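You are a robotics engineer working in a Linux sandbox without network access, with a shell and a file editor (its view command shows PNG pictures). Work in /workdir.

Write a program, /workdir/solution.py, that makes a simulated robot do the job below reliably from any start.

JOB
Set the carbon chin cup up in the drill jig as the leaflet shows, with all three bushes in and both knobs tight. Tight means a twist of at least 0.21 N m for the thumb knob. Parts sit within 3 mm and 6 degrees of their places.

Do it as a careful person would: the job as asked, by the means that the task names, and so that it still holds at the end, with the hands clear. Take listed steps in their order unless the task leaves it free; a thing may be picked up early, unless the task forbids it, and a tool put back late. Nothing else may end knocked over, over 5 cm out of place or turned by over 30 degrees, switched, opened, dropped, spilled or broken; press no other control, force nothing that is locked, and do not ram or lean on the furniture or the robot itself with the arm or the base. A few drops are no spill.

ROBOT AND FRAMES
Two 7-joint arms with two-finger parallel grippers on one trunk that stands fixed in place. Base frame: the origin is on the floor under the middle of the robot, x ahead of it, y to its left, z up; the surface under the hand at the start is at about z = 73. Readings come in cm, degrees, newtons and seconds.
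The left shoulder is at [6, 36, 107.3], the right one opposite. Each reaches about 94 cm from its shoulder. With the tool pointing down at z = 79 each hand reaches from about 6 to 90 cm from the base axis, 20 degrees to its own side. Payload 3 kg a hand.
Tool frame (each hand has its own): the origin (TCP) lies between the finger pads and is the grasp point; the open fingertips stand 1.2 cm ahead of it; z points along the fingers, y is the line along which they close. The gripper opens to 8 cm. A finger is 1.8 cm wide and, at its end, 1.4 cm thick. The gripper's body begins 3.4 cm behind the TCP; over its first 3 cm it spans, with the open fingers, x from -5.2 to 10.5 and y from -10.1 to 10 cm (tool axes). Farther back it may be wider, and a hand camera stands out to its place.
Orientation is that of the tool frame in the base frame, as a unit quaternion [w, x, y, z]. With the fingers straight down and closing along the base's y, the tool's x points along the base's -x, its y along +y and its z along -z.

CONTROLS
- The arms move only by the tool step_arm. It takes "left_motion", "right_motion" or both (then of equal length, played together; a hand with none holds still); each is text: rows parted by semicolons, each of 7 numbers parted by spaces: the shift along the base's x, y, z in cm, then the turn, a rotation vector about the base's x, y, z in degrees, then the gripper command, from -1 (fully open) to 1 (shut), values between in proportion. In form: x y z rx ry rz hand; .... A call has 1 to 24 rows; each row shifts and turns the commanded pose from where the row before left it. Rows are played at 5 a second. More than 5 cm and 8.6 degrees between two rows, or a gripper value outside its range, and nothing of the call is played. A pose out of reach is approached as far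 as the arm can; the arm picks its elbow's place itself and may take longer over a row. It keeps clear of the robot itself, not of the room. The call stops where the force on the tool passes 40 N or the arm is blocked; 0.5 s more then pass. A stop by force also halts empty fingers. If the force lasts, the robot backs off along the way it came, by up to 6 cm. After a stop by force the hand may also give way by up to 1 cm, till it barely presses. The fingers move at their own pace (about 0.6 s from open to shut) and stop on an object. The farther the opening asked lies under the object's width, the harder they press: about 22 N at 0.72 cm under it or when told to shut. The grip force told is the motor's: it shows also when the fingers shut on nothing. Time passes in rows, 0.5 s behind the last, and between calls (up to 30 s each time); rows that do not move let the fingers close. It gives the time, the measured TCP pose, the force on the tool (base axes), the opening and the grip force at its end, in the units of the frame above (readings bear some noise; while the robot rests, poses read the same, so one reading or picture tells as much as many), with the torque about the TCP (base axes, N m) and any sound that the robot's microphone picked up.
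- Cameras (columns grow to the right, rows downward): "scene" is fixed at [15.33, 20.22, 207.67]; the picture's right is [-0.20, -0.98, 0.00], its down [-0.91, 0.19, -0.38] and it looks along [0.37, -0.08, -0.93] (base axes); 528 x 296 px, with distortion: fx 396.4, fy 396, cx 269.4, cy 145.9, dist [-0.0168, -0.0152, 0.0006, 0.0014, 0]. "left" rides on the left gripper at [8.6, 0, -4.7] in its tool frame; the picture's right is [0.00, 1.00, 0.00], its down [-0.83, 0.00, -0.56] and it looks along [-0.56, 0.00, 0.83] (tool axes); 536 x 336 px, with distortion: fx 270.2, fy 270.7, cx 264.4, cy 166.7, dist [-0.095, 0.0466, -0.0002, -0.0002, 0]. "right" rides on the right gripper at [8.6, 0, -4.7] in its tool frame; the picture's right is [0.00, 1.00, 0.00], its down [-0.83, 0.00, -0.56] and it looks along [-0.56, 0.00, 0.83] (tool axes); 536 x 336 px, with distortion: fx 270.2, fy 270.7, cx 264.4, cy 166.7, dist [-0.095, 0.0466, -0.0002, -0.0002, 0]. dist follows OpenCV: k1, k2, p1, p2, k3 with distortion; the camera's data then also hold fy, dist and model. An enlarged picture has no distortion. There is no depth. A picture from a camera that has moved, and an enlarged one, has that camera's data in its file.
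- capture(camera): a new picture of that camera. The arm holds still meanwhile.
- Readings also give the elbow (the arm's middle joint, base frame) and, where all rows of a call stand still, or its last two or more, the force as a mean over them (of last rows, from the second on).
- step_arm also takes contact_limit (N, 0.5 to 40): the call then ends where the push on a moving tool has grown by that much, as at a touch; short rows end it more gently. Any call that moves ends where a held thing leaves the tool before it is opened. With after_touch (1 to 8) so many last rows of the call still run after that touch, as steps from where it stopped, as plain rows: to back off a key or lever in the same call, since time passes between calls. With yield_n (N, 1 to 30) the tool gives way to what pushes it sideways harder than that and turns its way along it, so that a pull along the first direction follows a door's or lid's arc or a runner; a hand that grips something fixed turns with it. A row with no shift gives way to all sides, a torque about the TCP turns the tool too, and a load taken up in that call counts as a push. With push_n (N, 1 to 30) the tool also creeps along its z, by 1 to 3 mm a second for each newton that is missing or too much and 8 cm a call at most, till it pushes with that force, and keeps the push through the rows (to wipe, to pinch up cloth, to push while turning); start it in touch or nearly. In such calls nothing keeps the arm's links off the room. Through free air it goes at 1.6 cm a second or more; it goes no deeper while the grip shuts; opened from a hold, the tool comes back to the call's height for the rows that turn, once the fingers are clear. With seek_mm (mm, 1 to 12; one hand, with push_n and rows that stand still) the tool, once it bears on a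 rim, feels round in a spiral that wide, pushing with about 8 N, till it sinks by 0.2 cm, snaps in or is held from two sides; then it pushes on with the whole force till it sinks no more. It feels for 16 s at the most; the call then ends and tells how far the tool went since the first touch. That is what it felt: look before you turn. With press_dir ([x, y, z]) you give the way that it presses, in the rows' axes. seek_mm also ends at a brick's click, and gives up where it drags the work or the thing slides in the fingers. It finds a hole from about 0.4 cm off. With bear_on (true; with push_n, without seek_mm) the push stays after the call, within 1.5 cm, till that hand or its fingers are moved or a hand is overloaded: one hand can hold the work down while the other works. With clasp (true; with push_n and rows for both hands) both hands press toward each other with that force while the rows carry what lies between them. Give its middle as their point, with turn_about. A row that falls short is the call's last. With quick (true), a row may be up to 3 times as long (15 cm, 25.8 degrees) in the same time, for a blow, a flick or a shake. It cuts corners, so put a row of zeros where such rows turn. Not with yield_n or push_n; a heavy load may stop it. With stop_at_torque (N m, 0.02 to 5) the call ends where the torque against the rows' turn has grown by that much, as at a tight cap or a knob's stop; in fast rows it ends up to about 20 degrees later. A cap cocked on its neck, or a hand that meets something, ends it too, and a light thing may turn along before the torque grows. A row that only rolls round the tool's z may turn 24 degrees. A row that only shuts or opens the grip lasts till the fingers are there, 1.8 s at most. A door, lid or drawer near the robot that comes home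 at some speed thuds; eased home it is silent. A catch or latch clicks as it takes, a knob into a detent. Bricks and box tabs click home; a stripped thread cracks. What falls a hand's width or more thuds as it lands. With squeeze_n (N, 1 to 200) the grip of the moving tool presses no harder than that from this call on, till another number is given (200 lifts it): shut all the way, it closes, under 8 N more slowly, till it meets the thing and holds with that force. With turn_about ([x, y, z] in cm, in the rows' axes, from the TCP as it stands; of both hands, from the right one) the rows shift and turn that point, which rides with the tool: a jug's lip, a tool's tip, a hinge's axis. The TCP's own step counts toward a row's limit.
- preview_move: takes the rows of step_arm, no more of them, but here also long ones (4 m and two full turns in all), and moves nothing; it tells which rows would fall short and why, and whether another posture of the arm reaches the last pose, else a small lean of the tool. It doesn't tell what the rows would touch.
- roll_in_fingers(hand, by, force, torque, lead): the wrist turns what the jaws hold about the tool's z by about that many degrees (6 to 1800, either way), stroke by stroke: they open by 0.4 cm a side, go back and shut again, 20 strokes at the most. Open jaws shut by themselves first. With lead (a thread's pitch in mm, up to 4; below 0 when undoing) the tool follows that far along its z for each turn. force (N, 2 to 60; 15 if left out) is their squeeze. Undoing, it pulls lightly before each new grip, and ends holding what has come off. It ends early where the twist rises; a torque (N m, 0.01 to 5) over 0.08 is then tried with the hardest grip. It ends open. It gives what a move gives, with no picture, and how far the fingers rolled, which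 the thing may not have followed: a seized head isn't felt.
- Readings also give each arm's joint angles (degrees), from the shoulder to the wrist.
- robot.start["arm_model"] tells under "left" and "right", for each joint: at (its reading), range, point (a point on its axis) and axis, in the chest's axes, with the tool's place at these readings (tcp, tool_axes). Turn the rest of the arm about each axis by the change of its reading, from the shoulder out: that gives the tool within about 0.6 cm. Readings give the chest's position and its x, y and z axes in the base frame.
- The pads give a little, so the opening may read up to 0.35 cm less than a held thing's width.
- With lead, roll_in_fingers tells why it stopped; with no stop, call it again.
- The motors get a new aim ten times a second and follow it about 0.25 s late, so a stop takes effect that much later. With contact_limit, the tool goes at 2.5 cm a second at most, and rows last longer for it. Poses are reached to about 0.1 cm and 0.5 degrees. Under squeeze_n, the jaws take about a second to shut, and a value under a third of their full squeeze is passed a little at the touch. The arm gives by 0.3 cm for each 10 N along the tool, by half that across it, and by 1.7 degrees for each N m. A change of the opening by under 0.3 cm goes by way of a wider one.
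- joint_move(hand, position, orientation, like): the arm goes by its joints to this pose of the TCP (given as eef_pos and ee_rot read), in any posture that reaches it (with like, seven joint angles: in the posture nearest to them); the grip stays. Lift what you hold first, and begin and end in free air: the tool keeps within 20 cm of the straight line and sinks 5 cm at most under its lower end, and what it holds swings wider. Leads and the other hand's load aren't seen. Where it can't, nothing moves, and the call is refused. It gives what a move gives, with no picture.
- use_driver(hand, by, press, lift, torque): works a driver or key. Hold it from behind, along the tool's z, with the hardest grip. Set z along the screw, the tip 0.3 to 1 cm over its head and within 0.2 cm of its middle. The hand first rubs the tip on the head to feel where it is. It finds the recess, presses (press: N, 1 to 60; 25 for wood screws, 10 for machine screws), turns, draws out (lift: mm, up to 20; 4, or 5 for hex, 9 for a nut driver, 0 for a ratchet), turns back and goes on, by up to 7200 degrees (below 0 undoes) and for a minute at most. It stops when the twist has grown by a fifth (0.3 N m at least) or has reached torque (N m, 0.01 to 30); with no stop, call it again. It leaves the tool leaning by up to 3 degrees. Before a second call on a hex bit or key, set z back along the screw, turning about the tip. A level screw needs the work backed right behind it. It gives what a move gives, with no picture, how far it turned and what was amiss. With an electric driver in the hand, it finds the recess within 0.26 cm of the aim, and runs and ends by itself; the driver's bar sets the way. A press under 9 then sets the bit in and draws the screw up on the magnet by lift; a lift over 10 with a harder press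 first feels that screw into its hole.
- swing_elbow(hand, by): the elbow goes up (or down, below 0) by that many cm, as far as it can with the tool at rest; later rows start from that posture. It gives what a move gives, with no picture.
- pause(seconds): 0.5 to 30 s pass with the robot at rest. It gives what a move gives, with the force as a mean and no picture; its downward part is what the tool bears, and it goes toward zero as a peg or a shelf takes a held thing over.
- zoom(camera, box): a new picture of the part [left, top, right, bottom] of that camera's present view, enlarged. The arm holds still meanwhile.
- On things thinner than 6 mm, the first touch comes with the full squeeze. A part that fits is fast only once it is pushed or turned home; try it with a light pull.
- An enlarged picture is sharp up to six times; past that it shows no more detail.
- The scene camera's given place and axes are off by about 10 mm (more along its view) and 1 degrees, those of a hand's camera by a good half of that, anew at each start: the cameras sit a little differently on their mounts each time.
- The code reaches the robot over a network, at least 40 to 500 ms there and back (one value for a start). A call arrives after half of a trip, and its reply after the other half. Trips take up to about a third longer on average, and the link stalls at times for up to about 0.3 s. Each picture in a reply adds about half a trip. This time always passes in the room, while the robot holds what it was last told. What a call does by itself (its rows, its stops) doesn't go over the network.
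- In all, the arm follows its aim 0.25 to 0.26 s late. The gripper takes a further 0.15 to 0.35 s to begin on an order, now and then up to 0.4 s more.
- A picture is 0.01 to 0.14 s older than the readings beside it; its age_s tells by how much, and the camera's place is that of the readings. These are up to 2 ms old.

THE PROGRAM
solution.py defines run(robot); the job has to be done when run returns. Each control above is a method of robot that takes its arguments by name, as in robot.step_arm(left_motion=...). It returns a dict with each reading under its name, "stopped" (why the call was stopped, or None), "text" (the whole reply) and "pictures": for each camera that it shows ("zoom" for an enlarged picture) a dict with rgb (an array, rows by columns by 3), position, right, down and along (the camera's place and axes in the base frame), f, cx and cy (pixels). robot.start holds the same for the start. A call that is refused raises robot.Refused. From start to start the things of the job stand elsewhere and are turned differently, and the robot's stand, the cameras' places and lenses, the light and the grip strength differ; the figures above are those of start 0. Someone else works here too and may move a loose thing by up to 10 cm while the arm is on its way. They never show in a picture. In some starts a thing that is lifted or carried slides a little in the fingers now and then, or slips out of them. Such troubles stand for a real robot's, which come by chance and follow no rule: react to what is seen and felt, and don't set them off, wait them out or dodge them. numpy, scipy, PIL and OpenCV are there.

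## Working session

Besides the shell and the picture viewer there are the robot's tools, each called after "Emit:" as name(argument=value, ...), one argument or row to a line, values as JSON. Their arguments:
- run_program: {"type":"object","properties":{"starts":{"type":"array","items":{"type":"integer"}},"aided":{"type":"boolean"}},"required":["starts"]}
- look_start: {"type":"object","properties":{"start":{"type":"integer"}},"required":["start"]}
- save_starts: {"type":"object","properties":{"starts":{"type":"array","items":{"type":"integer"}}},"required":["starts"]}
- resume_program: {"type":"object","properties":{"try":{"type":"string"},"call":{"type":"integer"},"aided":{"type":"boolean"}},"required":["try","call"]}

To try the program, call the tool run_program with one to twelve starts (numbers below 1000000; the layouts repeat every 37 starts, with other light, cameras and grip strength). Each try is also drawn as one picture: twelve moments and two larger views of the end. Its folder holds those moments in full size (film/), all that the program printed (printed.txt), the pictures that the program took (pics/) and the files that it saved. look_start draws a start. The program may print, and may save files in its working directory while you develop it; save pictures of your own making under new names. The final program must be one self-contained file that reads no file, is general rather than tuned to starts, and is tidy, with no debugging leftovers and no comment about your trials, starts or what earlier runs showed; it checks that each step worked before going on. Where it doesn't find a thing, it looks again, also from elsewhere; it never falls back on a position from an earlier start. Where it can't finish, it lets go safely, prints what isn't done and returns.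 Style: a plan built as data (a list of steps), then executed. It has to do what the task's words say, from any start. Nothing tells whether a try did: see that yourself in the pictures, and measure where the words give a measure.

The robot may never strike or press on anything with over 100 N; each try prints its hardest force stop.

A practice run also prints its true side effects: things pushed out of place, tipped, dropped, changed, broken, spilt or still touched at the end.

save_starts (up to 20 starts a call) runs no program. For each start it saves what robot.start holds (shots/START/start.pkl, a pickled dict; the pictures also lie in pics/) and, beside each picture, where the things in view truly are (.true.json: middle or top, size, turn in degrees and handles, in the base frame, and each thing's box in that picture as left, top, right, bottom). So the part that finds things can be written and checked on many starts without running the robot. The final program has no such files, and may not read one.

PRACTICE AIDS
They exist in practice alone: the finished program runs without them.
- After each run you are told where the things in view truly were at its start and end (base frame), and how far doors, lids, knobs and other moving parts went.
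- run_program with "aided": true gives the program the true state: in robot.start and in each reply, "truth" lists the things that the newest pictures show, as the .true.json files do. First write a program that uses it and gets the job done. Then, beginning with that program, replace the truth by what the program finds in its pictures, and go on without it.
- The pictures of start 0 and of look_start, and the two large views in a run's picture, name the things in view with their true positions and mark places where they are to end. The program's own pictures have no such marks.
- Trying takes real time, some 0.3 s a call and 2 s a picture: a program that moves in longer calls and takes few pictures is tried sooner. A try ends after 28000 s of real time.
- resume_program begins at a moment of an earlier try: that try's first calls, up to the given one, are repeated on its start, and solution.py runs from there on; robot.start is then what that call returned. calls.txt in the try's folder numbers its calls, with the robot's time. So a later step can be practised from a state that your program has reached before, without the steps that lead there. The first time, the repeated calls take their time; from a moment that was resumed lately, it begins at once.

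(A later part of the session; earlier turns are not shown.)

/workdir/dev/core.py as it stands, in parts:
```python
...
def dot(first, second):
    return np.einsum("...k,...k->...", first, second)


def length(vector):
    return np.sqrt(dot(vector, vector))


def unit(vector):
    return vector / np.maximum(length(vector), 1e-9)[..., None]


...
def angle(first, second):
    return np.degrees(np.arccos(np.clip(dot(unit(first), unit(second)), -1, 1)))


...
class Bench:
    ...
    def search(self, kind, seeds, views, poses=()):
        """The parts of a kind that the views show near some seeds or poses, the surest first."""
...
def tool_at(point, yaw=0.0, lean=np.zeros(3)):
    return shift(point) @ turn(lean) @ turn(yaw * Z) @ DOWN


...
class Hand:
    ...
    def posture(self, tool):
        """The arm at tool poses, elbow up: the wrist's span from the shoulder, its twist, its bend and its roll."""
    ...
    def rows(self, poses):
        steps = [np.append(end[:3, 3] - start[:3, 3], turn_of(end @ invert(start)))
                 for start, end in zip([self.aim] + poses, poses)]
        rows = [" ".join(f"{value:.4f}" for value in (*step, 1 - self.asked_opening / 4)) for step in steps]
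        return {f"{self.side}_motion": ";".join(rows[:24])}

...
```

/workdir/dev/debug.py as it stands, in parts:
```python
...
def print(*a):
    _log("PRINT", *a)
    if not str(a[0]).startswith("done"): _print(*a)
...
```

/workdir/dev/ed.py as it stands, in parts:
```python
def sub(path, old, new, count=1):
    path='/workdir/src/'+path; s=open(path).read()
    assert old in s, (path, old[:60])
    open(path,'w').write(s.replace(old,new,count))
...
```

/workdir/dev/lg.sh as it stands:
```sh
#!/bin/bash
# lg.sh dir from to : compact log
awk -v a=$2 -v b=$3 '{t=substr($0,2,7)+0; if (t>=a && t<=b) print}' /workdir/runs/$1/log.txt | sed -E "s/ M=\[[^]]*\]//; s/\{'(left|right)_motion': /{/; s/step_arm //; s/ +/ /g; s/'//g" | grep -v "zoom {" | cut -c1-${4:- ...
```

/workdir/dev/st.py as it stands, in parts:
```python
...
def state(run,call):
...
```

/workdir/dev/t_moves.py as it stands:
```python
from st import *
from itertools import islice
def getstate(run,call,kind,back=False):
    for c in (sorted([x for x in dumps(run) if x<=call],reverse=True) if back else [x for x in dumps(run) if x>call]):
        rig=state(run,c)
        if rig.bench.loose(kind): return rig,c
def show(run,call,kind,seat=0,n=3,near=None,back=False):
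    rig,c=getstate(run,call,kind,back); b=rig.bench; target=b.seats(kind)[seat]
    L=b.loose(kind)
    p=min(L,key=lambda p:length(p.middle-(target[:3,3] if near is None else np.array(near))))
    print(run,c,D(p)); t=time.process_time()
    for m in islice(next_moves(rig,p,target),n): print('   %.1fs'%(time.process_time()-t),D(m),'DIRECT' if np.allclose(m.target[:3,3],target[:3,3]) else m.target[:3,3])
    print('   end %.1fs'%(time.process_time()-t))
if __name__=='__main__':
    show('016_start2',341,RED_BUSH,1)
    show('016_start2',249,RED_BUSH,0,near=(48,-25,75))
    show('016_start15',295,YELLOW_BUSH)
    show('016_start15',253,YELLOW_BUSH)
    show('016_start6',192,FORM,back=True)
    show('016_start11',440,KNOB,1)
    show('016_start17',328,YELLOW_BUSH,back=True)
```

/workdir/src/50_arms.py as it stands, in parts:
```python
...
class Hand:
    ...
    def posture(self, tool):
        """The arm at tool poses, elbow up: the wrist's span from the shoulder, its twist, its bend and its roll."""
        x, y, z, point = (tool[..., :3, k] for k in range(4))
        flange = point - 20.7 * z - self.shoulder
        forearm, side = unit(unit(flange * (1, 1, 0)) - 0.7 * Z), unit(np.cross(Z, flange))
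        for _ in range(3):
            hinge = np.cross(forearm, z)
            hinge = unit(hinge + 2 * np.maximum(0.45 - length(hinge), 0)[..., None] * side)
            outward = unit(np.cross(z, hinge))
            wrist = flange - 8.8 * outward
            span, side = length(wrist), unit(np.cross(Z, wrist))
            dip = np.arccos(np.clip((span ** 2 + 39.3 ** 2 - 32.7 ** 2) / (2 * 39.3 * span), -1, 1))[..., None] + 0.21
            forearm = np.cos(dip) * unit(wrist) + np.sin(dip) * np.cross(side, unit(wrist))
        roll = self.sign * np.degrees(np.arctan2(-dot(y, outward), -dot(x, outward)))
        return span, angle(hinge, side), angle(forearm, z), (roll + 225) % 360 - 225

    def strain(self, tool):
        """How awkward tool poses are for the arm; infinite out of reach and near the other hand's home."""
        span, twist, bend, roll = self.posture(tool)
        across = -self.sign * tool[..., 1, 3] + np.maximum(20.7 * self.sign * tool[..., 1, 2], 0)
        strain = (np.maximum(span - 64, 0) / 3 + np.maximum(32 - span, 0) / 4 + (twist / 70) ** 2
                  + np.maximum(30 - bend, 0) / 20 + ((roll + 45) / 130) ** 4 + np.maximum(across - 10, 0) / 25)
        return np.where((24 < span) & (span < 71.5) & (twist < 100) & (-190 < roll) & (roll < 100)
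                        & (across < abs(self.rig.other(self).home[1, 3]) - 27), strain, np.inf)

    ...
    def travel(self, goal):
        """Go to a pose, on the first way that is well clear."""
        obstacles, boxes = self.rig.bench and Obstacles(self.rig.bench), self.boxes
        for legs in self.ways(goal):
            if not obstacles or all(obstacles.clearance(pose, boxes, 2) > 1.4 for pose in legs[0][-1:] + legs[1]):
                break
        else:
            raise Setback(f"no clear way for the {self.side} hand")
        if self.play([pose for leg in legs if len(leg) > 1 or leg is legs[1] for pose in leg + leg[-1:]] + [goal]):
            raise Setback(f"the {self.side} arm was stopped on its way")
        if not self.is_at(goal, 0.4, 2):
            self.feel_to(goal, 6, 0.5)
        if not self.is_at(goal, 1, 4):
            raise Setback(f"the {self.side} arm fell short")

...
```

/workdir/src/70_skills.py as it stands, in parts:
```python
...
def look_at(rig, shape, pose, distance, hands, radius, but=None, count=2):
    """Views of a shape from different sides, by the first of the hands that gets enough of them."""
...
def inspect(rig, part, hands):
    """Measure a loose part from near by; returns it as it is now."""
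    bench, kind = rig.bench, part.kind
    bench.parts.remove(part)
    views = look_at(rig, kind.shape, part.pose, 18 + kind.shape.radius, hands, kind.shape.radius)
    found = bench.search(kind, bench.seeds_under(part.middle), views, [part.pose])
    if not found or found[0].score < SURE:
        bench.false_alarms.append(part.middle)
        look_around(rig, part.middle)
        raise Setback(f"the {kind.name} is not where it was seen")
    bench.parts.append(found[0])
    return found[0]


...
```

```bash
cd /workdir; dev/lg.sh 017_start15 447 640 220 | grep -v "> travel\|pic \|> measure_load\|> station\|< station" | cut -c1-200
```

```text
[ 447.0 # 261] . {1} T([64.28 4.75 90. ] yaw=-75 lean=[-1. -1.]) w=8.02 g=0 F=[0. 0.9 0.1] q=[ 31 30 -3 102 3 47 -49] 
[ 447.0 # 263] < put_down <red bush mid=[64.3 4.77 82.29] tilt=0 yaw=-75 sc=0.82 err=[-0. 0.07 0.09] ttilt=0 tyaw=-4.0> cpu=2.7
[ 447.0 # 263] sits True <red bush mid=[64.3 4.77 82.29] tilt=0 yaw=-75 sc=0.82 err=[-0. 0.07 0.09] ttilt=0 tyaw=-4.0> miss=0.09 0.4
[ 447.0 # 263] PRINT done: left red bush into the template
[ 447.0 # 263] > seat yellow bush P([64.25 2.04 80.97] yaw=89.9 tilt=0)
[ 447.0 # 263] > loose_part yellow bush P([64.25 2.04 80.97] yaw=89.9 tilt=0)
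[ 447.0 # 263] < loose_part <yellow bush mid=[ 56.06 -41.06 74.23] tilt=180 yaw=180 sc=0.47 err=[-0.14 0.14 -0.07] ttilt=180 tyaw=-107.0> cpu=0.0
[ 447.0 # 263] > inspect <yellow bush mid=[ 56.06 -41.06 74.23] tilt=180 yaw=180 sc=0.47 err=[-0.14 0.14 -0.07] ttilt=180 tyaw=-107.0> [right, left]
[ 458.7 # 264] . {17} T([53.7 47.95 99.86] yaw=0 lean=[-0. 0.]) w=8.02 g=0 F=[0.3 0.3 0.2] q=[ 9 -4 -23 135 -2 49 -12] 
[ 463.1 # 266] . {17} T([ 56.1 -43.82 85.68] yaw=90 lean=[ 2. -0.]) w=7.99 g=0 F=[0.1 0. 0.2] q=[ -2 15 -7 136 7 30 -104] 
[ 466.0 # 269] . {10} T([ 53.7 -42.37 85.65] yaw=30 lean=[ 1. -2.]) w=7.99 g=0 F=[ 0.4 0.1 -0.8] q=[ 8 12 -15 142 9 25 -44] 
[ 466.0 # 270] < search [<yellow bush mid=[ 56.08 -41.1 74.26] tilt=180 yaw=180 sc=0.78 err=[-0.12 0.1 -0.04] ttilt=180 tyaw=-107.0>] cpu=0.9
[ 466.0 # 270] < inspect <yellow bush mid=[ 56.08 -41.1 74.26] tilt=180 yaw=180 sc=0.78 err=[-0.12 0.1 -0.04] ttilt=180 tyaw=-107.0> cpu=1.5
[ 466.0 # 270] sits False <yellow bush mid=[ 56.08 -41.1 74.26] tilt=180 yaw=180 sc=0.78 err=[-0.12 0.1 -0.04] ttilt=180 tyaw=-107.0> miss=44.62 179.9
[ 466.0 # 271] > pick_up <yellow bush mid=[ 56.08 -41.1 74.26] tilt=180 yaw=180 sc=0.78 err=[-0.12 0.1 -0.04] ttilt=180 tyaw=-107.0> <move right cost=17.00 pick=T([ 56.55 -41.1 74.6 ] yaw=0 lean=[ 0. 
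[ 477.0 # 272] . {17} T([ 56.61 -41. 80.7 ] yaw=0 lean=[-0. 50.]) w=7.99 g=0 F=[0.4 0.8 0. ] q=[ 11 48 -19 90 8 93 -11] 
[ 478.5 # 274] . {1} T([ 56.61 -40.97 80.7 ] yaw=-0 lean=[ 0. 50.]) w=3.15 g=0 F=[-0.3 -0.1 -0.2] q=[ 11 48 -19 90 8 93 -11] 
[ 481.7 # 275] . {13, contact_limit: 5} T([ 56.51 -41. 75.56] yaw=-0 lean=[ 0. 50.]) w=3.15 g=0 F=[-0.2 0.1 -0.5] q=[ 10 54 -18 88 9 90 -11] 
[ 483.3 # 276] . {5, contact_limit: 4} T([ 56.53 -41.11 74.49] yaw=-0 lean=[ 0. 50.]) w=3.15 g=0 F=[-1. -1.1 0.4] q=[ 10 56 -17 87 9 89 -11] 
[ 484.5 # 277] . {1} T([ 56.51 -41.11 74.52] yaw=-0 lean=[ 0. 50.]) w=1.77 g=44 F=[0.4 1.2 0.8] q=[ 10 56 -17 87 9 89 -11] 
[ 485.6 # 278] . {3} T([ 56.57 -41.07 77.57] yaw=-0 lean=[ 0. 50.]) w=1.77 g=44 F=[ 0.6 -0.6 -0.1] q=[ 11 53 -19 88 9 92 -12] 
[ 485.6 # 278] > put_down <move right cost=17.00 pick=T([ 56.55 -41.1 74.6 ] yaw=0 lean=[ 0. 50.]) place=T([ 64.18 -28.16 75.78] yaw=90 lean=[25. -0.])> 0
[ 490.5 # 279] . {21} T([ 64.14 -28.14 78.76] yaw=90 lean=[25. -0.]) w=1.77 g=44 F=[ 0. 0.8 -0.4] q=[ -12 35 16 117 31 32 -116] 
[ 495.7 # 281] . {22} T([64.16 -5.56 93.06] yaw=-90 lean=[-32. -0.]) w=8.02 g=0 F=[ 0. 0. -0.5] q=[ 30 32 3 99 42 39 -90] 
[ 495.7 # 283] < measure_load <yellow bush mid=[ 64.06 -27.88 78.34] tilt=106 yaw=-90 sc=0.68 err=[-0.04 0.12 0.04] ttilt=105 tyaw=-4.0> cpu=0.4
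[ 495.7 # 283] > lower_load <move right cost=17.00 pick=T([ 56.55 -41.1 74.6 ] yaw=0 lean=[ 0. 50.]) place=T([ 64.18 -28.16 75.78] yaw=90 lean=[25. -0.])> 0
[ 498.4 # 284] . {7, contact_limit: 5} T([ 64.17 -28.25 76.21] yaw=90 lean=[25. 0.]) w=1.77 g=45 F=[ 0.1 -0.5 0.2] q=[ -11 39 15 116 32 30 -118] 
[ 500.2 # 285] . {5, contact_limit: 5} T([ 64.17 -28.23 75.65] yaw=90 lean=[25. 0.]) w=1.77 g=44 F=[-0.4 0.6 -0.7] q=[ -11 40 15 115 32 30 -118] STOP row 5 (right hand): touch
[ 500.2 # 287] < measure_load <yellow bush mid=[ 64.14 -28. 75.23] tilt=105 yaw=-90 sc=0.68 err=[-0.06 0.1 0.03] ttilt=105 tyaw=-4.0> cpu=0.6
[ 500.2 # 287] > let_go right
[ 502.2 # 288] . {1} T([ 64.17 -28.23 75.65] yaw=90 lean=[25. 0.]) w=2.68 g=0 F=[ 0.8 -0.2 0.4] q=[ -11 40 15 115 32 30 -118] 
[ 504.5 # 289] . {8} T([ 64.26 -28.23 82.12] yaw=90 lean=[25. 0.]) w=2.68 g=0 F=[0.7 0.5 0.3] q=[ -11 31 15 118 31 36 -114] 
[ 506.3 # 290] . {1} T([ 64.26 -28.21 82.1 ] yaw=90 lean=[25. 0.]) w=8.02 g=0 F=[ 0.2 0.2 -0.2] q=[ -11 31 15 118 31 36 -114] 
[ 506.3 # 292] < put_down <yellow bush mid=[ 64.39 -28.1 75.23] tilt=111 yaw=-91 sc=0.35 err=[-0.11 0.2 0.33] ttilt=90 tyaw=-1.0> cpu=1.8
[ 506.3 # 292] sits False <yellow bush mid=[ 64.39 -28.1 75.23] tilt=111 yaw=-91 sc=0.35 err=[-0.11 0.2 0.33] ttilt=90 tyaw=-1.0> miss=30.94 110.6
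[ 506.3 # 292] > loose_part yellow bush P([64.25 2.04 80.97] yaw=89.9 tilt=0)
[ 506.3 # 292] < loose_part <yellow bush mid=[ 64.39 -28.1 75.23] tilt=111 yaw=-91 sc=0.35 err=[-0.11 0.2 0.33] ttilt=90 tyaw=-1.0> cpu=0.0
[ 506.3 # 292] > inspect <yellow bush mid=[ 64.39 -28.1 75.23] tilt=111 yaw=-91 sc=0.35 err=[-0.11 0.2 0.33] ttilt=90 tyaw=-1.0> [right, left]
[ 517.0 # 293] . {22} T([ 53.9 48.19 100.02] yaw=-0 lean=[-0. 0.]) w=8.02 g=0 F=[ 0.8 -0.1 0.8] q=[ 8 -4 -23 134 -2 50 -13] 
[ 520.9 # 295] . {14} T([ 62.41 -30. 86.54] yaw=45 lean=[ 1. -1.]) w=8.02 g=0 F=[-0.2 -0.2 -0.5] q=[ 12 21 -5 125 6 34 -43] 
[ 523.7 # 298] . {10} T([ 65.07 -30.78 86.66] yaw=105 lean=[2. 0.]) w=8.02 g=0 F=[-0.1 -0.4 0.5] q=[ -1 24 6 118 -1 38 -100] 
[ 523.7 # 299] < search [<yellow bush mid=[ 64.44 -28.31 74.95] tilt=90 yaw=-79 sc=0.80 err=[-0.06 -0.01 0.05] ttilt=90 tyaw=-1.0>] cpu=1.1
[ 523.7 # 299] < inspect <yellow bush mid=[ 64.44 -28.31 74.95] tilt=90 yaw=-79 sc=0.80 err=[-0.06 -0.01 0.05] ttilt=90 tyaw=-1.0> cpu=1.7
[ 523.7 # 299] sits False <yellow bush mid=[ 64.44 -28.31 74.95] tilt=90 yaw=-79 sc=0.80 err=[-0.06 -0.01 0.05] ttilt=90 tyaw=-1.0> miss=31.21 90.3
[ 523.7 # 300] > pick_up <yellow bush mid=[ 64.44 -28.31 74.95] tilt=90 yaw=-79 sc=0.80 err=[-0.06 -0.01 0.05] ttilt=90 tyaw=-1.0> <move right cost=9.15 pick=T([ 64.46 -27.41 75.83] yaw=88 lean=[-45. 
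[ 531.9 # 301] . {13} T([ 64.39 -27.48 81.75] yaw=88 lean=[-45. 1.]) w=8.02 g=0 F=[0.4 0.3 1. ] q=[ 32 40 -14 104 -38 61 -43] 
[ 533.5 # 303] . {1} T([ 64.38 -27.44 81.76] yaw=88 lean=[-45. 1.]) w=3.16 g=0 F=[-0.1 -0.6 0.1] q=[ 32 40 -14 104 -38 62 -43] 
[ 536.7 # 304] . {13, contact_limit: 5} T([ 64.48 -27.31 76.76] yaw=88 lean=[-45. 1.]) w=3.16 g=0 F=[ 0.1 -0.3 0.2] q=[ 31 46 -14 101 -38 59 -41] 
[ 538.3 # 305] . {5, contact_limit: 4} T([ 64.42 -27.44 75.87] yaw=88 lean=[-45. 1.]) w=3.16 g=0 F=[-0.8 0.1 0. ] q=[ 31 47 -14 101 -38 58 -40] 
[ 539.5 # 306] . {1} T([ 64.42 -27.43 75.87] yaw=88 lean=[-45. 1.]) w=1.87 g=44 F=[ 1.1 -0.4 0.2] q=[ 31 47 -14 101 -38 58 -40] 
[ 540.7 # 307] . {3} T([ 64.34 -27.27 78.91] yaw=88 lean=[-45. 1.]) w=1.87 g=44 F=[ 0.6 -0.6 -0.9] q=[ 31 44 -14 103 -38 60 -42] 
[ 540.7 # 307] > put_down <move right cost=9.15 pick=T([ 64.46 -27.41 75.83] yaw=88 lean=[-45. 1.]) place=T([53.5 -7.35 76.23] yaw=30 lean=[ 18. -32.])> 0
[ 545.2 # 308] . {19} T([53.46 -7.29 79.22] yaw=30 lean=[ 18. -32.]) w=1.87 g=44 F=[-0.4 0.5 -0.4] q=[ 34 36 -3 140 0 -33 3] 
[ 551.0 # 310] . {24} T([65.32 12.53 93.09] yaw=-120 lean=[-27. 16.]) w=8.02 g=0 F=[0.1 0.2 0.7] q=[ 17 30 -3 98 35 66 -125] 
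[ 551.9 # 311] . {2} T([65.32 12.53 93.1 ] yaw=-120 lean=[-27. 16.]) w=8.02 g=0 F=[-0.3 -0.2 0.8] q=[ 17 30 -3 98 35 66 -125] 
[ 551.9 # 313] < measure_load <yellow bush mid=[54.11 -6.84 78.22] tilt=8 yaw=30 sc=0.73 err=[0.01 0.06 0.02] ttilt=8 tyaw=-18.0> cpu=0.8
[ 551.9 # 313] > lower_load <move right cost=9.15 pick=T([ 64.46 -27.41 75.83] yaw=88 lean=[-45. 1.]) place=T([53.5 -7.35 76.23] yaw=30 lean=[ 18. -32.])> 0
[ 554.0 # 314] . {7, contact_limit: 5} T([53.53 -7.24 79.07] yaw=30 lean=[ 18. -32.]) w=1.87 g=44 F=[ 0.9 0. -0.2] q=[ 31 36 1 140 4 -33 -2] 
[ 555.8 # 315] . {20, contact_limit: 5} T([53.51 -7.28 78.52] yaw=30 lean=[ 18. -31.]) w=1.87 g=44 F=[-0.9 -0.5 0.4] q=[ 37 37 -6 140 -3 -33 7] 
[ 555.8 # 317] < measure_load <yellow bush mid=[54.18 -6.84 77.52] tilt=8 yaw=30 sc=0.73 err=[-0.02 0.06 0.02] ttilt=8 tyaw=-18.0> cpu=0.8
[ 558.4 # 318] . {5} T([53.57 -7.36 80.46] yaw=30 lean=[ 18. -31.]) w=1.87 g=44 F=[ 0.3 -0.2 0.1] q=[ 37 33 -6 141 -3 -31 6] 
[ 558.4 # 320] < measure_load <yellow bush mid=[54.25 -6.91 79.45] tilt=8 yaw=30 sc=0.74 err=[0.05 0.09 0.05] ttilt=8 tyaw=-18.0> cpu=0.8
[ 558.4 # 320] > lower_load <move right cost=9.15 pick=T([ 64.46 -27.41 75.83] yaw=88 lean=[-45. 1.]) place=T([53.5 -7.35 76.23] yaw=30 lean=[ 18. -32.])> 0
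[ 561.6 # 321] . {10, contact_limit: 5} T([53.59 -7.36 78.2 ] yaw=30 lean=[ 18. -31.]) w=1.87 g=44 F=[ 0.4 0.1 -1.3] q=[ 36 37 -5 139 -2 -33 5] 
[ 564.4 # 322] . {15, contact_limit: 5} T([53.55 -7.23 77.28] yaw=30 lean=[ 18. -31.]) w=1.87 g=44 F=[ 0.5 -0.6 -0.7] q=[ 31 39 1 138 3 -33 -1] 
[ 564.4 # 324] < measure_load <yellow bush mid=[54.19 -6.81 76.25] tilt=9 yaw=30 sc=0.74 err=[-0.01 0.09 -0.05] ttilt=9 tyaw=-18.0> cpu=0.5
[ 566.8 # 325] . {5} T([53.59 -7.16 79.23] yaw=30 lean=[ 18. -31.]) w=1.87 g=44 F=[ 0.1 -0.2 0.1] q=[ 31 35 1 140 3 -31 -2] 
[ 566.8 # 327] < measure_load <yellow bush mid=[54.2 -6.77 78.18] tilt=9 yaw=30 sc=0.69 err=[-0. 0.03 -0.02] ttilt=9 tyaw=-18.0> cpu=0.5
[ 566.8 # 327] > lower_load <move right cost=9.15 pick=T([ 64.46 -27.41 75.83] yaw=88 lean=[-45. 1.]) place=T([53.5 -7.35 76.23] yaw=30 lean=[ 18. -32.])> 0
[ 569.5 # 328] . {7, contact_limit: 5} T([53.61 -7.31 77.54] yaw=30 lean=[ 18. -31.]) w=1.87 g=44 F=[-0.3 -0.4 -0.5] q=[ 30 38 2 139 3 -33 -2] 
[ 572.1 # 329] . {10, contact_limit: 5} T([53.65 -7.23 76.88] yaw=30 lean=[ 18. -31.]) w=1.87 g=44 F=[0.2 0.2 0.3] q=[ 34 39 -4 138 -2 -33 5] 
[ 572.1 # 331] < measure_load <yellow bush mid=[54.3 -6.92 75.86] tilt=9 yaw=30 sc=0.62 err=[ 0. 0.08 -0.04] ttilt=9 tyaw=-18.0> cpu=0.7
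[ 574.6 # 332] . {5} T([53.67 -7.17 78.79] yaw=30 lean=[ 18. -31.]) w=1.87 g=44 F=[0.5 0.5 0.4] q=[ 35 36 -4 140 -2 -31 5] 
[ 574.6 # 334] < measure_load <yellow bush mid=[54.29 -6.77 77.75] tilt=9 yaw=30 sc=0.72 err=[-0.01 0.03 -0.05] ttilt=9 tyaw=-18.0> cpu=0.7
[ 574.6 # 334] > lower_load <move right cost=9.15 pick=T([ 64.46 -27.41 75.83] yaw=88 lean=[-45. 1.]) place=T([53.5 -7.35 76.23] yaw=30 lean=[ 18. -32.])> 0
[ 577.3 # 335] . {6, contact_limit: 5} T([53.61 -7.31 77.44] yaw=30 lean=[ 18. -31.]) w=1.87 g=44 F=[-0.6 -0.4 -0.7] q=[ 32 38 0 139 2 -33 0] 
[ 579.7 # 336] . {9, contact_limit: 5} T([53.64 -7.36 76.71] yaw=30 lean=[ 18. -31.]) w=1.87 g=44 F=[-0.3 0.8 -0.7] q=[ 33 40 -1 138 1 -33 1] 
[ 579.7 # 338] < measure_load <yellow bush mid=[54.25 -7. 75.67] tilt=9 yaw=30 sc=0.71 err=[-0.05 -0. -0.03] ttilt=9 tyaw=-18.0> cpu=0.8
[ 582.3 # 339] . {5} T([53.63 -7.32 78.73] yaw=30 lean=[ 18. -31.]) w=1.87 g=44 F=[ 0.4 -0.2 -0.2] q=[ 33 36 -1 140 1 -31 1] 
[ 582.3 # 339] ! put_down: the yellow bush does not go in
[ 582.3 # 339] ! seat: the yellow bush does not go in
[ 582.3 # 339] PRINT yellow bush into the template: the yellow bush does not go in
[ 582.3 # 339] > recover
[ 582.3 # 339] > set_aside right
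[ 587.8 # 340] . {24} T([54.01 48.07 99.88] yaw=0 lean=[ 0. -0.]) w=8.02 g=0 F=[ 0.9 -0.6 -0.1] q=[ 12 -4 -26 134 -2 49 -12] 
[ 588.8 # 341] . {2} T([54.06 48.1 99.91] yaw=-0 lean=[-0. -0.]) w=8.02 g=0 F=[-0.6 1. 0.5] q=[ 12 -4 -26 134 -2 49 -12] 
[ 591.7 # 342] . {15, contact_limit: 5} T([53.69 -7.31 76.34] yaw=30 lean=[ 17. -31.]) w=1.87 g=44 F=[-0.6 0. 1.2] q=[ 33 40 -1 138 2 -33 1] 
[ 591.7 # 342] > let_go right
[ 593.0 # 343] . {1} T([53.69 -7.32 76.25] yaw=30 lean=[ 17. -31.]) w=2.83 g=0 F=[-0.4 -0.4 0.7] q=[ 33 40 -1 137 2 -33 1] 
[ 595.2 # 344] . {8} T([53.71 -7.39 82.72] yaw=30 lean=[ 17. -31.]) w=2.83 g=0 F=[ 0.1 1. -0.6] q=[ 33 28 -1 142 2 -26 0] 
[ 596.6 # 345] . {1} T([53.71 -7.39 82.72] yaw=30 lean=[ 17. -31.]) w=7.98 g=0 F=[-0.5 -0.5 -0.3] q=[ 33 28 -1 142 2 -26 0] 
[ 596.6 # 345] > look_around [53.69 -7.31 76.34]
[ 602.0 # 347] . {21} T([ 53.7 -17.91 97.68] yaw=90 lean=[ 2. -0.]) w=7.98 g=0 F=[ 0.5 -0.5 -0.2] q=[ 42 0 -22 133 2 46 -71] 
[ 604.9 # 350] . {10} T([ 62.88 -12.58 97.54] yaw=150 lean=[1. 1.]) w=7.98 g=0 F=[0.3 0.1 0.2] q=[ 39 19 -18 109 9 54 -134] 
[ 610.3 # 353] . {22} T([43.08 -7.27 97.76] yaw=0 lean=[ 0. -1.]) w=7.98 g=0 F=[ 0.2 -0.5 -0.2] q=[ 52 -7 -14 141 -4 44 41] 
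[ 610.3 # 354] < search [<yellow bush mid=[54.1 -7. 75.21] tilt=0 yaw=0 sc=0.57 err=[0. 0.1 0.01] ttilt=0 tyaw=-18.0>, <yellow bush mid=[65.94 -5.12 78.73] tilt=96 yaw=-178 sc=0.37 err=[11.84 1.98 3.5
[ 610.3 # 354] found <red bush mid=[ 82.49 -22.38 74.18] tilt=0 yaw=0 sc=0.61 err=[-0.11 0.02 -0.02] ttilt=0 tyaw=135.0>
[ 610.3 # 354] found <thumb knob mid=[50.95 12.45 75.09] tilt=0 yaw=5 sc=0.74 err=[-0.05 0.05 -0.01] ttilt=0 tyaw=-157.0>
[ 610.3 # 354] found <thumb knob mid=[48.05 -9.74 74.11] tilt=0 yaw=-9 sc=0.67 err=[-0.05 0.06 0.01] ttilt=0 tyaw=-135.0>
[ 610.3 # 354] found <yellow bush mid=[54.1 -7. 75.21] tilt=0 yaw=0 sc=0.57 err=[0. 0.1 0.01] ttilt=0 tyaw=-18.0>
[ 610.3 # 354] > seat yellow bush P([64.25 2.04 80.97] yaw=89.9 tilt=0)
[ 610.3 # 354] > loose_part yellow bush P([64.25 2.04 80.97] yaw=89.9 tilt=0)
[ 610.3 # 354] < loose_part <yellow bush mid=[54.1 -7. 75.21] tilt=0 yaw=0 sc=0.57 err=[0. 0.1 0.01] ttilt=0 tyaw=-18.0> cpu=0.0
[ 610.3 # 354] > inspect <yellow bush mid=[54.1 -7. 75.21] tilt=0 yaw=0 sc=0.57 err=[0. 0.1 0.01] ttilt=0 tyaw=-18.0> [left, right]
[ 610.3 # 354] ! travel: was refused: row 1 steps farther than a row can; nothing moved
[ 610.3 # 354] ! inspect: was refused: row 1 steps farther than a row can; nothing moved
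[ 610.3 # 354] ! seat: was refused: row 1 steps farther than a row can; nothing moved
[ 610.3 # 354] PRINT yellow bush into the template: was refused: row 1 steps farther than a row can; nothing moved
[ 610.3 # 354] > recover
[ 610.3 # 354] > seat yellow bush P([64.25 2.04 80.97] yaw=89.9 tilt=0)
[ 610.3 # 354] > loose_part yellow bush P([64.25 2.04 80.97] yaw=89.9 tilt=0)
[ 610.3 # 354] > survey False
[ 621.8 # 356] . {14} T([64.31 8.63 97.03] yaw=90 lean=[ 0. -0.]) w=7.98 g=0 F=[-0.3 -0.5 -1. ] q=[ 43 39 -8 76 6 65 -55] 
[ 623.7 # 359] . {5} T([64.29 -4.43 97.07] yaw=90 lean=[ 0. -0.]) w=7.98 g=0 F=[-0.1 -0.7 0.7] q=[ 39 26 -12 98 6 56 -65] 
[ 625.6 # 362] . {5} T([ 64.22 -17.32 97. ] yaw=90 lean=[ 0. -0.]) w=7.98 g=0 F=[0.6 0.7 0.3] q=[ 31 18 -14 112 5 52 -76] 
[ 627.6 # 365] . {5} T([ 64.29 -30.43 96.98] yaw=90 lean=[ 0. -0.]) w=7.98 g=0 F=[-1. 0.4 1.1] q=[ 22 14 -18 117 5 50 -88] 
[ 629.5 # 368] . {5} T([ 64.28 -43.45 96.83] yaw=90 lean=[ 0. -0.]) w=7.98 g=0 F=[-0.3 0.9 -0.8] q=[ 16 15 -24 117 8 50 -102] 
[ 633.7 # 370] . {17} T([ 53.9 -58.02 99.91] yaw=0 lean=[0. 0.]) w=7.98 g=0 F=[0.9 0.2 0.5] q=[ 11 2 -36 128 2 51 -26] 
[ 635.6 # 371] . joint_move {hand: right} T([ 53.86 -58.01 99.9 ] yaw=0 lean=[0. 0.]) w=7.98 g=0 F=[ 0.6 -0.1 -0.2] q=[-14 2 -11 128 1 51 -25] 
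[ 635.6 # 371] text: 
[ 639.8 # 373] . {17} T([64.14 -4.43 97.01] yaw=-90 lean=[0. 0.]) w=8.02 g=0 F=[-0.1 -0.5 -0.2] q=[ 34 34 1 85 -1 61 -55] 
```

```bash
cd /workdir; cat > dev/t_post.py <<'E'
from st import *
import re
rig=state('017_start2',200); rows=[]
for f in glob.glob('/workdir/runs/01[5-9]_*/log.txt')+glob.glob('/workdir/runs/02*_*/log.txt'):
    for l in open(f):
        m=re.search(r"step_arm \{'(left|right)_motion.*T\(\[([^\]]*)\] yaw=(\S+) lean=\[([^\]]*)\]\).*q=\[([^\]]*)\]",l)
        if m:
            T=tool_at(np.array(m[2].split(),float),float(m[3]),np.append(np.array(m[4].split(),float),0)); q=np.array(m[5].split(),float)
            h=rig.hands[m[1]=='right']; rows.append([*h.posture(T),*q,h.sign,*T[:3,3]])
A=np.array(rows); print(len(A))
for lo,hi in ((-35,-25),(-25,-10),(-10,5),(5,20),(20,35),(35,50),(50,70),(70,100),(100,180)):
    s=(A[:,9]>=lo)&(A[:,9]<hi)
    if s.any(): print(lo,hi,s.sum(),'q6',A[s,9].mean().round(),'bend',np.percentile(A[s,2],[5,50,95]),'twist',np.percentile(A[s,1],[5,50,95]),'|q5|',np.percentile(abs(A[s,8]),[5,50,95]),'roll-q7',np.percentile(A[s,3]-A[s,10],[5,50,95]))
print(A[A[:,9]<5][::4].round())
E
dev/py dev/t_post.py
```

```text
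Traceback (most recent call last):
  File "/workdir/dev/t_post.py", line 3, in <module>
    rig=state('017_start2',200); rows=[]
  File "/workdir/dev/st.py", line 15, in state
    d=raw(run,call); r=Fake(); r.start={}
  File "/workdir/dev/st.py", line 6, in raw
    def raw(run,call): return pickle.load(open(f'/workdir/runs/{run}/dump/{call:04d}_photo.pkl','rb'))
                                          ~~~~^^^^^^^^^^^^^^^^^^^^^^^^^^^^^^^^^^^^^^^^^^^^^^^^^^^^^^^
FileNotFoundError: [Errno 2] No such file or directory: '/workdir/runs/017_start2/dump/0200_photo.pkl'
```

```bash
cd /workdir; sed -i "s/state('017_start2',200)/state('017_start2',199)/" dev/t_post.py; dev/py dev/t_post.py
```

```text
1983
-35 -25 17 q6 -32.0 bend [26.3  32.53 33.25] twist [0.88 1.1  2.71] |q5| [0.8 2.  3.2] roll-q7 [-4.42  2.    4.27]
-10 5 6 q6 -5.0 bend [3.37 6.96 9.06] twist [3.24 4.25 5.1 ] |q5| [22.   22.   22.75] roll-q7 [16.64 17.77 18.27]
5 20 15 q6 17.0 bend [15.18 17.62 18.78] twist [10.83 23.54 25.24] |q5| [15.  42.  46.3] roll-q7 [-17.74 -14.73  -3.58]
20 35 299 q6 31.0 bend [24.22 31.03 35.93] twist [ 0.    2.63 40.35] |q5| [ 2.  11.  42.1] roll-q7 [-16.42  -2.64   9.53]
35 50 1013 q6 43.0 bend [34.38 41.53 49.29] twist [ 0.    0.41 23.97] |q5| [ 0.6 10.  35. ] roll-q7 [-17.07  -4.61   4.83]
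50 70 565 q6 55.0 bend [46.05 52.38 65.72] twist [ 0.    0.69 35.27] |q5| [ 0. 12. 54.] roll-q7 [-22.39  -4.71   3.18]
70 100 68 q6 81.0 bend [69.12 79.77 93.07] twist [ 0.    3.19 35.46] |q5| [ 3.  13.5 32. ] roll-q7 [-8.67 -2.36  8.22]
[[ 40.   2.  33.   3.  34.  36.  -3. 140.   0. -33.   3.  -1.  53.  -7.  79.]
 [ 40.   1.  32.   2.  36.  37.  -5. 139.  -2. -33.   5.  -1.  54.  -7.  78.]
 [ 41.   1.  33.   2.  34.  39.  -4. 138.  -2. -33.   5.  -1.  54.  -7.  77.]
 [ 40.   1.  32.   2.  33.  36.  -1. 140.   1. -31.   1.  -1.  54.  -7.  79.]
 [ 39.   1.  26.   2.  33.  28.  -1. 142.   2. -26.   0.  -1.  54.  -7.  83.]
 [ 49.   5.   9.  -9.  36.  42.   7. 120.  22.  -8. -27.  -1.  54.   5.  76.]]
```

```bash
cd /workdir; cat > /tmp/e.py <<'E'
from ed import *
sub('50_arms.py','''            hinge = unit(hinge + 2 * np.maximum(0.45 - length(hinge), 0)[..., None] * side)
''','''            way = np.where(angle(hinge, side) < 100, 1, -1)
            hinge = unit(way[..., None] * hinge + np.maximum(0.45 - length(hinge), 0)[..., None] * side)
''')
sub('50_arms.py','return span, angle(hinge, side), angle(forearm, z), (roll + 225) % 360 - 225',
 '''bend = np.degrees(np.arctan2(dot(np.cross(forearm, z), hinge), dot(forearm, z)))
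        return span, angle(hinge, side), bend, (roll + 225) % 360 - 225''')
sub('50_arms.py','''            way = np.where(angle(hinge, side) < 100, 1, -1)
            hinge = unit(way[..., None] * hinge + ''','''            hinge *= np.where(angle(hinge, side) < 100, 1, -1)[..., None]
            hinge = unit(hinge + ''')
sub('50_arms.py','(span < 71.5) & (twist < 100) &','(span < 71.5) & (bend > -22) &')
sub('50_arms.py','[pose for leg in legs if len(leg) > 1 or leg is legs[1] for pose in leg + leg[-1:]] + [goal]','[pose for leg in legs for pose in leg + leg[-1:]]')
sub('70_skills.py','''    bench.parts.remove(part)
    views = look_at(rig, kind.shape, part.pose, 18 + kind.shape.radius, hands, kind.shape.radius)
''','''    views = look_at(rig, kind.shape, part.pose, 18 + kind.shape.radius, hands, kind.shape.radius, but=part)
    bench.parts.remove(part)
''')
E
dev/py /tmp/e.py; dev/build.sh; dev/py dev/t_post.py; dev/py dev/t_res.py 017_start2 017_start15 016_start2 016_start15; dev/lg.sh 017_start2 0 89 200 | tail -8
```

```text
1983
-35 -25 17 q6 -32.0 bend [-33.25 -32.53 -26.29] twist [1.54 1.78 4.67] |q5| [0.8 2.  3.2] roll-q7 [-6.34 -2.45  1.89]
-10 5 6 q6 -5.0 bend [-9.   -6.78 -2.38] twist [6.12 6.27 8.65] |q5| [22.   22.   22.75] roll-q7 [25.78 27.32 27.85]
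5 20 15 q6 17.0 bend [13.16 17.04 18.54] twist [14.24 29.38 31.83] |q5| [15.  42.  46.3] roll-q7 [-12.85 -10.03  -1.05]
20 35 299 q6 31.0 bend [22.95 31.02 35.2 ] twist [ 0.    2.68 40.35] |q5| [ 2.  11.  42.1] roll-q7 [-16.42  -2.64   9.35]
35 50 1013 q6 43.0 bend [34.38 41.53 49.29] twist [ 0.    0.41 23.97] |q5| [ 0.6 10.  35. ] roll-q7 [-17.07  -4.61   4.83]
50 70 565 q6 55.0 bend [46.05 52.38 65.72] twist [ 0.    0.69 35.27] |q5| [ 0. 12. 54.] roll-q7 [-22.39  -4.71   3.18]
70 100 68 q6 81.0 bend [69.12 79.77 93.07] twist [ 0.    3.19 35.46] |q5| [ 3.  13.5 32. ] roll-q7 [-8.67 -2.36  8.22]
[[ 40.   3. -33.  -1.  34.  36.  -3. 140.   0. -33.   3.  -1.  53.  -7.  79.]
 [ 40.   2. -32.  -0.  36.  37.  -5. 139.  -2. -33.   5.  -1.  54.  -7.  78.]
 [ 41.   2. -33.   0.  34.  39.  -4. 138.  -2. -33.   5.  -1.  54.  -7.  77.]
 [ 40.   2. -32.  -0.  33.  36.  -1. 140.   1. -31.   1.  -1.  54.  -7.  79.]
 [ 39.   5. -26.  -2.  33.  28.  -1. 142.   2. -26.   0.  -1.  54.  -7.  83.]
 [ 49.   6.  -9.   0.  36.  42.   7. 120.  22.  -8. -27.  -1.  54.   5.  76.]]
017_start2 {'left': array([ 0.41,  0.46, -1.54, -0.53,  0.23,  0.49]), 'right': array([-0.  , -0.2 ,  1.71, -0.17, -0.07, -0.19])}
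   ('left', 'far') 4 mean [ 0.    0.01 37.78] sd [0.02 0.03]
   ('left', 'mid') 15 mean [ 0.01  0.02 20.57] sd [0.02 0.03]
   ('left', 'near') 5 mean [ 0.03  0.01 16.48] sd [0.03 0.02]
   ('right', 'far') 6 mean [-0.03  0.04 35.71] sd [0.03 0.03]
   ('right', 'mid') 4 mean [ 0.02 -0.   18.2 ] sd [0.02 0.02]
   ('right', 'near') 4 mean [ 0.04  0.02 12.49] sd [0.03 0.04]
017_start15 {'left': array([ 0.13,  0.45, -1.43, -0.26, -0.07, -0.1 ]), 'right': array([-0.13,  0.26,  0.42, -0.42,  0.27,  0.81])}
   ('left', 'far') 2 mean [-0.03 -0.04 37.2 ] sd [0.02 0.01]
   ('left', 'mid') 16 mean [ 0.   -0.03 20.84] sd [0.03 0.04]
   ('left', 'near') 6 mean [ 0.01 -0.01 16.5 ] sd [0.03 0.04]
   ('right', 'far') 9 mean [ 0.03  0.08 37.01] sd [0.14 0.07]
   ('right', 'mid') 4 mean [ 0.05 -0.03 19.77] sd [0.01 0.03]
   ('right', 'near') 3 mean [ 0.06  0.01 14.98] sd [0.03 0.03]
016_start2 {'left': array([ 0.49,  0.54, -1.57, -0.4 ,  0.06,  0.57]), 'right': array([ 0.08, -0.2 ,  1.7 , -0.16, -0.23, -0.05])}
   ('left', 'far') 1 mean [-0.02  0.01 38.42] sd [0. 0.]
   ('left', 'mid') 13 mean [ 0.04  0.07 19.64] sd [0.01 0.03]
   ('left', 'near') 3 mean [ 0.04  0.07 16.56] sd [0.02 0.03]
   ('right', 'far') 5 mean [ 0.01  0.05 35.87] sd [0.03 0.01]
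   ('right', 'mid') 2 mean [ 0.09 -0.06 18.15] sd [0.03 0.01]
   ('right', 'near') 2 mean [ 0.05 -0.03 13.55] sd [0.04 0.02]
016_start15 {'left': array([ 0.1 ,  0.49, -1.43, -0.2 , -0.01, -0.19]), 'right': array([-0.15,  0.29,  0.44, -0.39,  0.29,  0.73])}
   ('left', 'far') 1 mean [ 0.   -0.07 38.48] sd [0. 0.]
   ('left', 'mid') 6 mean [ 0.   -0.01 19.85] sd [0.02 0.01]
   ('left', 'near') 2 mean [-0.02  0.04 16.47] sd [0.03 0.04]
   ('right', 'far') 3 mean [-0.08  0.06 35.32] sd [0.19 0.09]
   ('right', 'mid') 1 mean [ 0.06  0.06 19.54] sd [0. 0.]
   ('right', 'near') 1 mean [ 0.04  0.08 14.52] sd [0. 0.]
[ 78.1 # 53] > travel right T([ 61.16 11.82 110.16] yaw=10 lean=[ 4. -20.])
[ 88.1 # 54] . {18} T([ 61.04 11.86 109.96] yaw=10 lean=[ 3. -20.]) w=8.00 g=0 F=[-0.2 0.6 0.1] q=[ 54 23 -13 89 -8 51 37] 
[ 88.1 # 55] jig P([59.32 11.99 73.98] yaw=90.0 tilt=0) leaflet [P([77.48 22.39 72.94] yaw=90.2 tilt=0)] {left: array([ 0.41, 0.46, -1.54, -0.53, 0.23, 0.49]), right: array([-0. , -0.2 , 1.71, -0.17, 
[ 88.1 # 55] PRINT done: jig found
[ 88.1 # 55] > seat dowel pin P([59.32 18.39 74.68] yaw=90.0 tilt=0)
[ 88.1 # 55] > loose_part dowel pin P([59.32 18.39 74.68] yaw=90.0 tilt=0)
[ 88.1 # 55] > survey False
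[ 88.1 # 56] > travel right T([59.32 18.59 96.98] yaw=90 lean=[ 0. -0.])
```

```bash
cd /workdir; dev/py dev/t_moves.py 2>&1 | grep -A1 "^016" | cut -c1-200
```

```text
016_start2 343 <red bush [ 55.19 -32.74  73.83] ax=[-0.28  0.96 -0.01] yaw=-86 sc=0.71>
   7.7s <move right 12.55 pick=T([ 54.9  -31.73  74.84] yaw=106 lean=[-44. -13.]) place=T([60.07 -9.5  76.42] yaw=150 lean=[19. 32.]) target ax=[-0.12  0.07  0.99]> [59.47 -9.15 74.01]
--
016_start2 252 <red bush [ 48.23 -24.97  75.29] ax=[-0.  0.  1.] yaw=0 sc=0.83>
   1.5s <move left 2.12 pick=T([ 48.19 -24.91  76.74] yaw=-60 lean=[-4. -3.]) place=T([59.32 14.75 83.68] yaw=-90 lean=[-5.  0.]) target ax=[0. 0. 1.]> DIRECT
--
016_start15 298 <yellow bush [53.82  5.13 74.98] ax=[ 0.67  0.74 -0.  ] yaw=-132 sc=0.78>
   9.5s <move left 12.06 pick=T([54.07  5.42 75.74] yaw=-132 lean=[ 15. -13.]) place=T([56.26 29.44 75.75] yaw=-90 lean=[20. -0.]) target ax=[0. 1. 0.]> [56.26 27.81 75.  ]
--
016_start15 255 <yellow bush [ 56.1  -41.09  74.27] ax=[ 0.  0. -1.] yaw=-180 sc=0.76>
   9.7s <move right 16.97 pick=T([ 56.57 -41.09  74.61] yaw=0 lean=[ 0. 50.]) place=T([ 64.23 -28.14  75.79] yaw=90 lean=[25. -0.]) target ax=[ 0.    0.97 -0.26]> [ 64.23 -29.15  75.57]
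--
016_start6 189 <green form [81.67 16.49 76.13] ax=[0. 0. 1.] yaw=73 sc=0.85>
   0.3s <move left 3.16 pick=T([81.66 16.44 75.73] yaw=-107 lean=[ 5. -1.]) place=T([69.26  1.93 77.87] yaw=-90 lean=[5. 0.]) target ax=[0. 0. 1.]> DIRECT
--
016_start11 443 <thumb knob [ 48.69 -29.3   74.43] ax=[-0.75  0.06  0.66] yaw=175 sc=0.79>
   0.7s <move left 4.08 pick=T([ 48.09 -29.25  75.21] yaw=176 lean=[ -2. -28.]) place=T([64.33 -2.61 84.97] yaw=-90 lean=[-20.   0.]) target ax=[0. 0. 1.]> DIRECT
--
016_start17 328 <yellow bush [ 56.32 -20.53  75.26] ax=[-0. -0.  1.] yaw=-0 sc=0.61>
   1.8s <move left 2.59 pick=T([ 56.32 -20.53  76.71] yaw=-150 lean=[ 0. -0.]) place=T([69.29 11.95 83.74] yaw=-75 lean=[ 0. -0.]) target ax=[0. 0. 1.]> DIRECT
```

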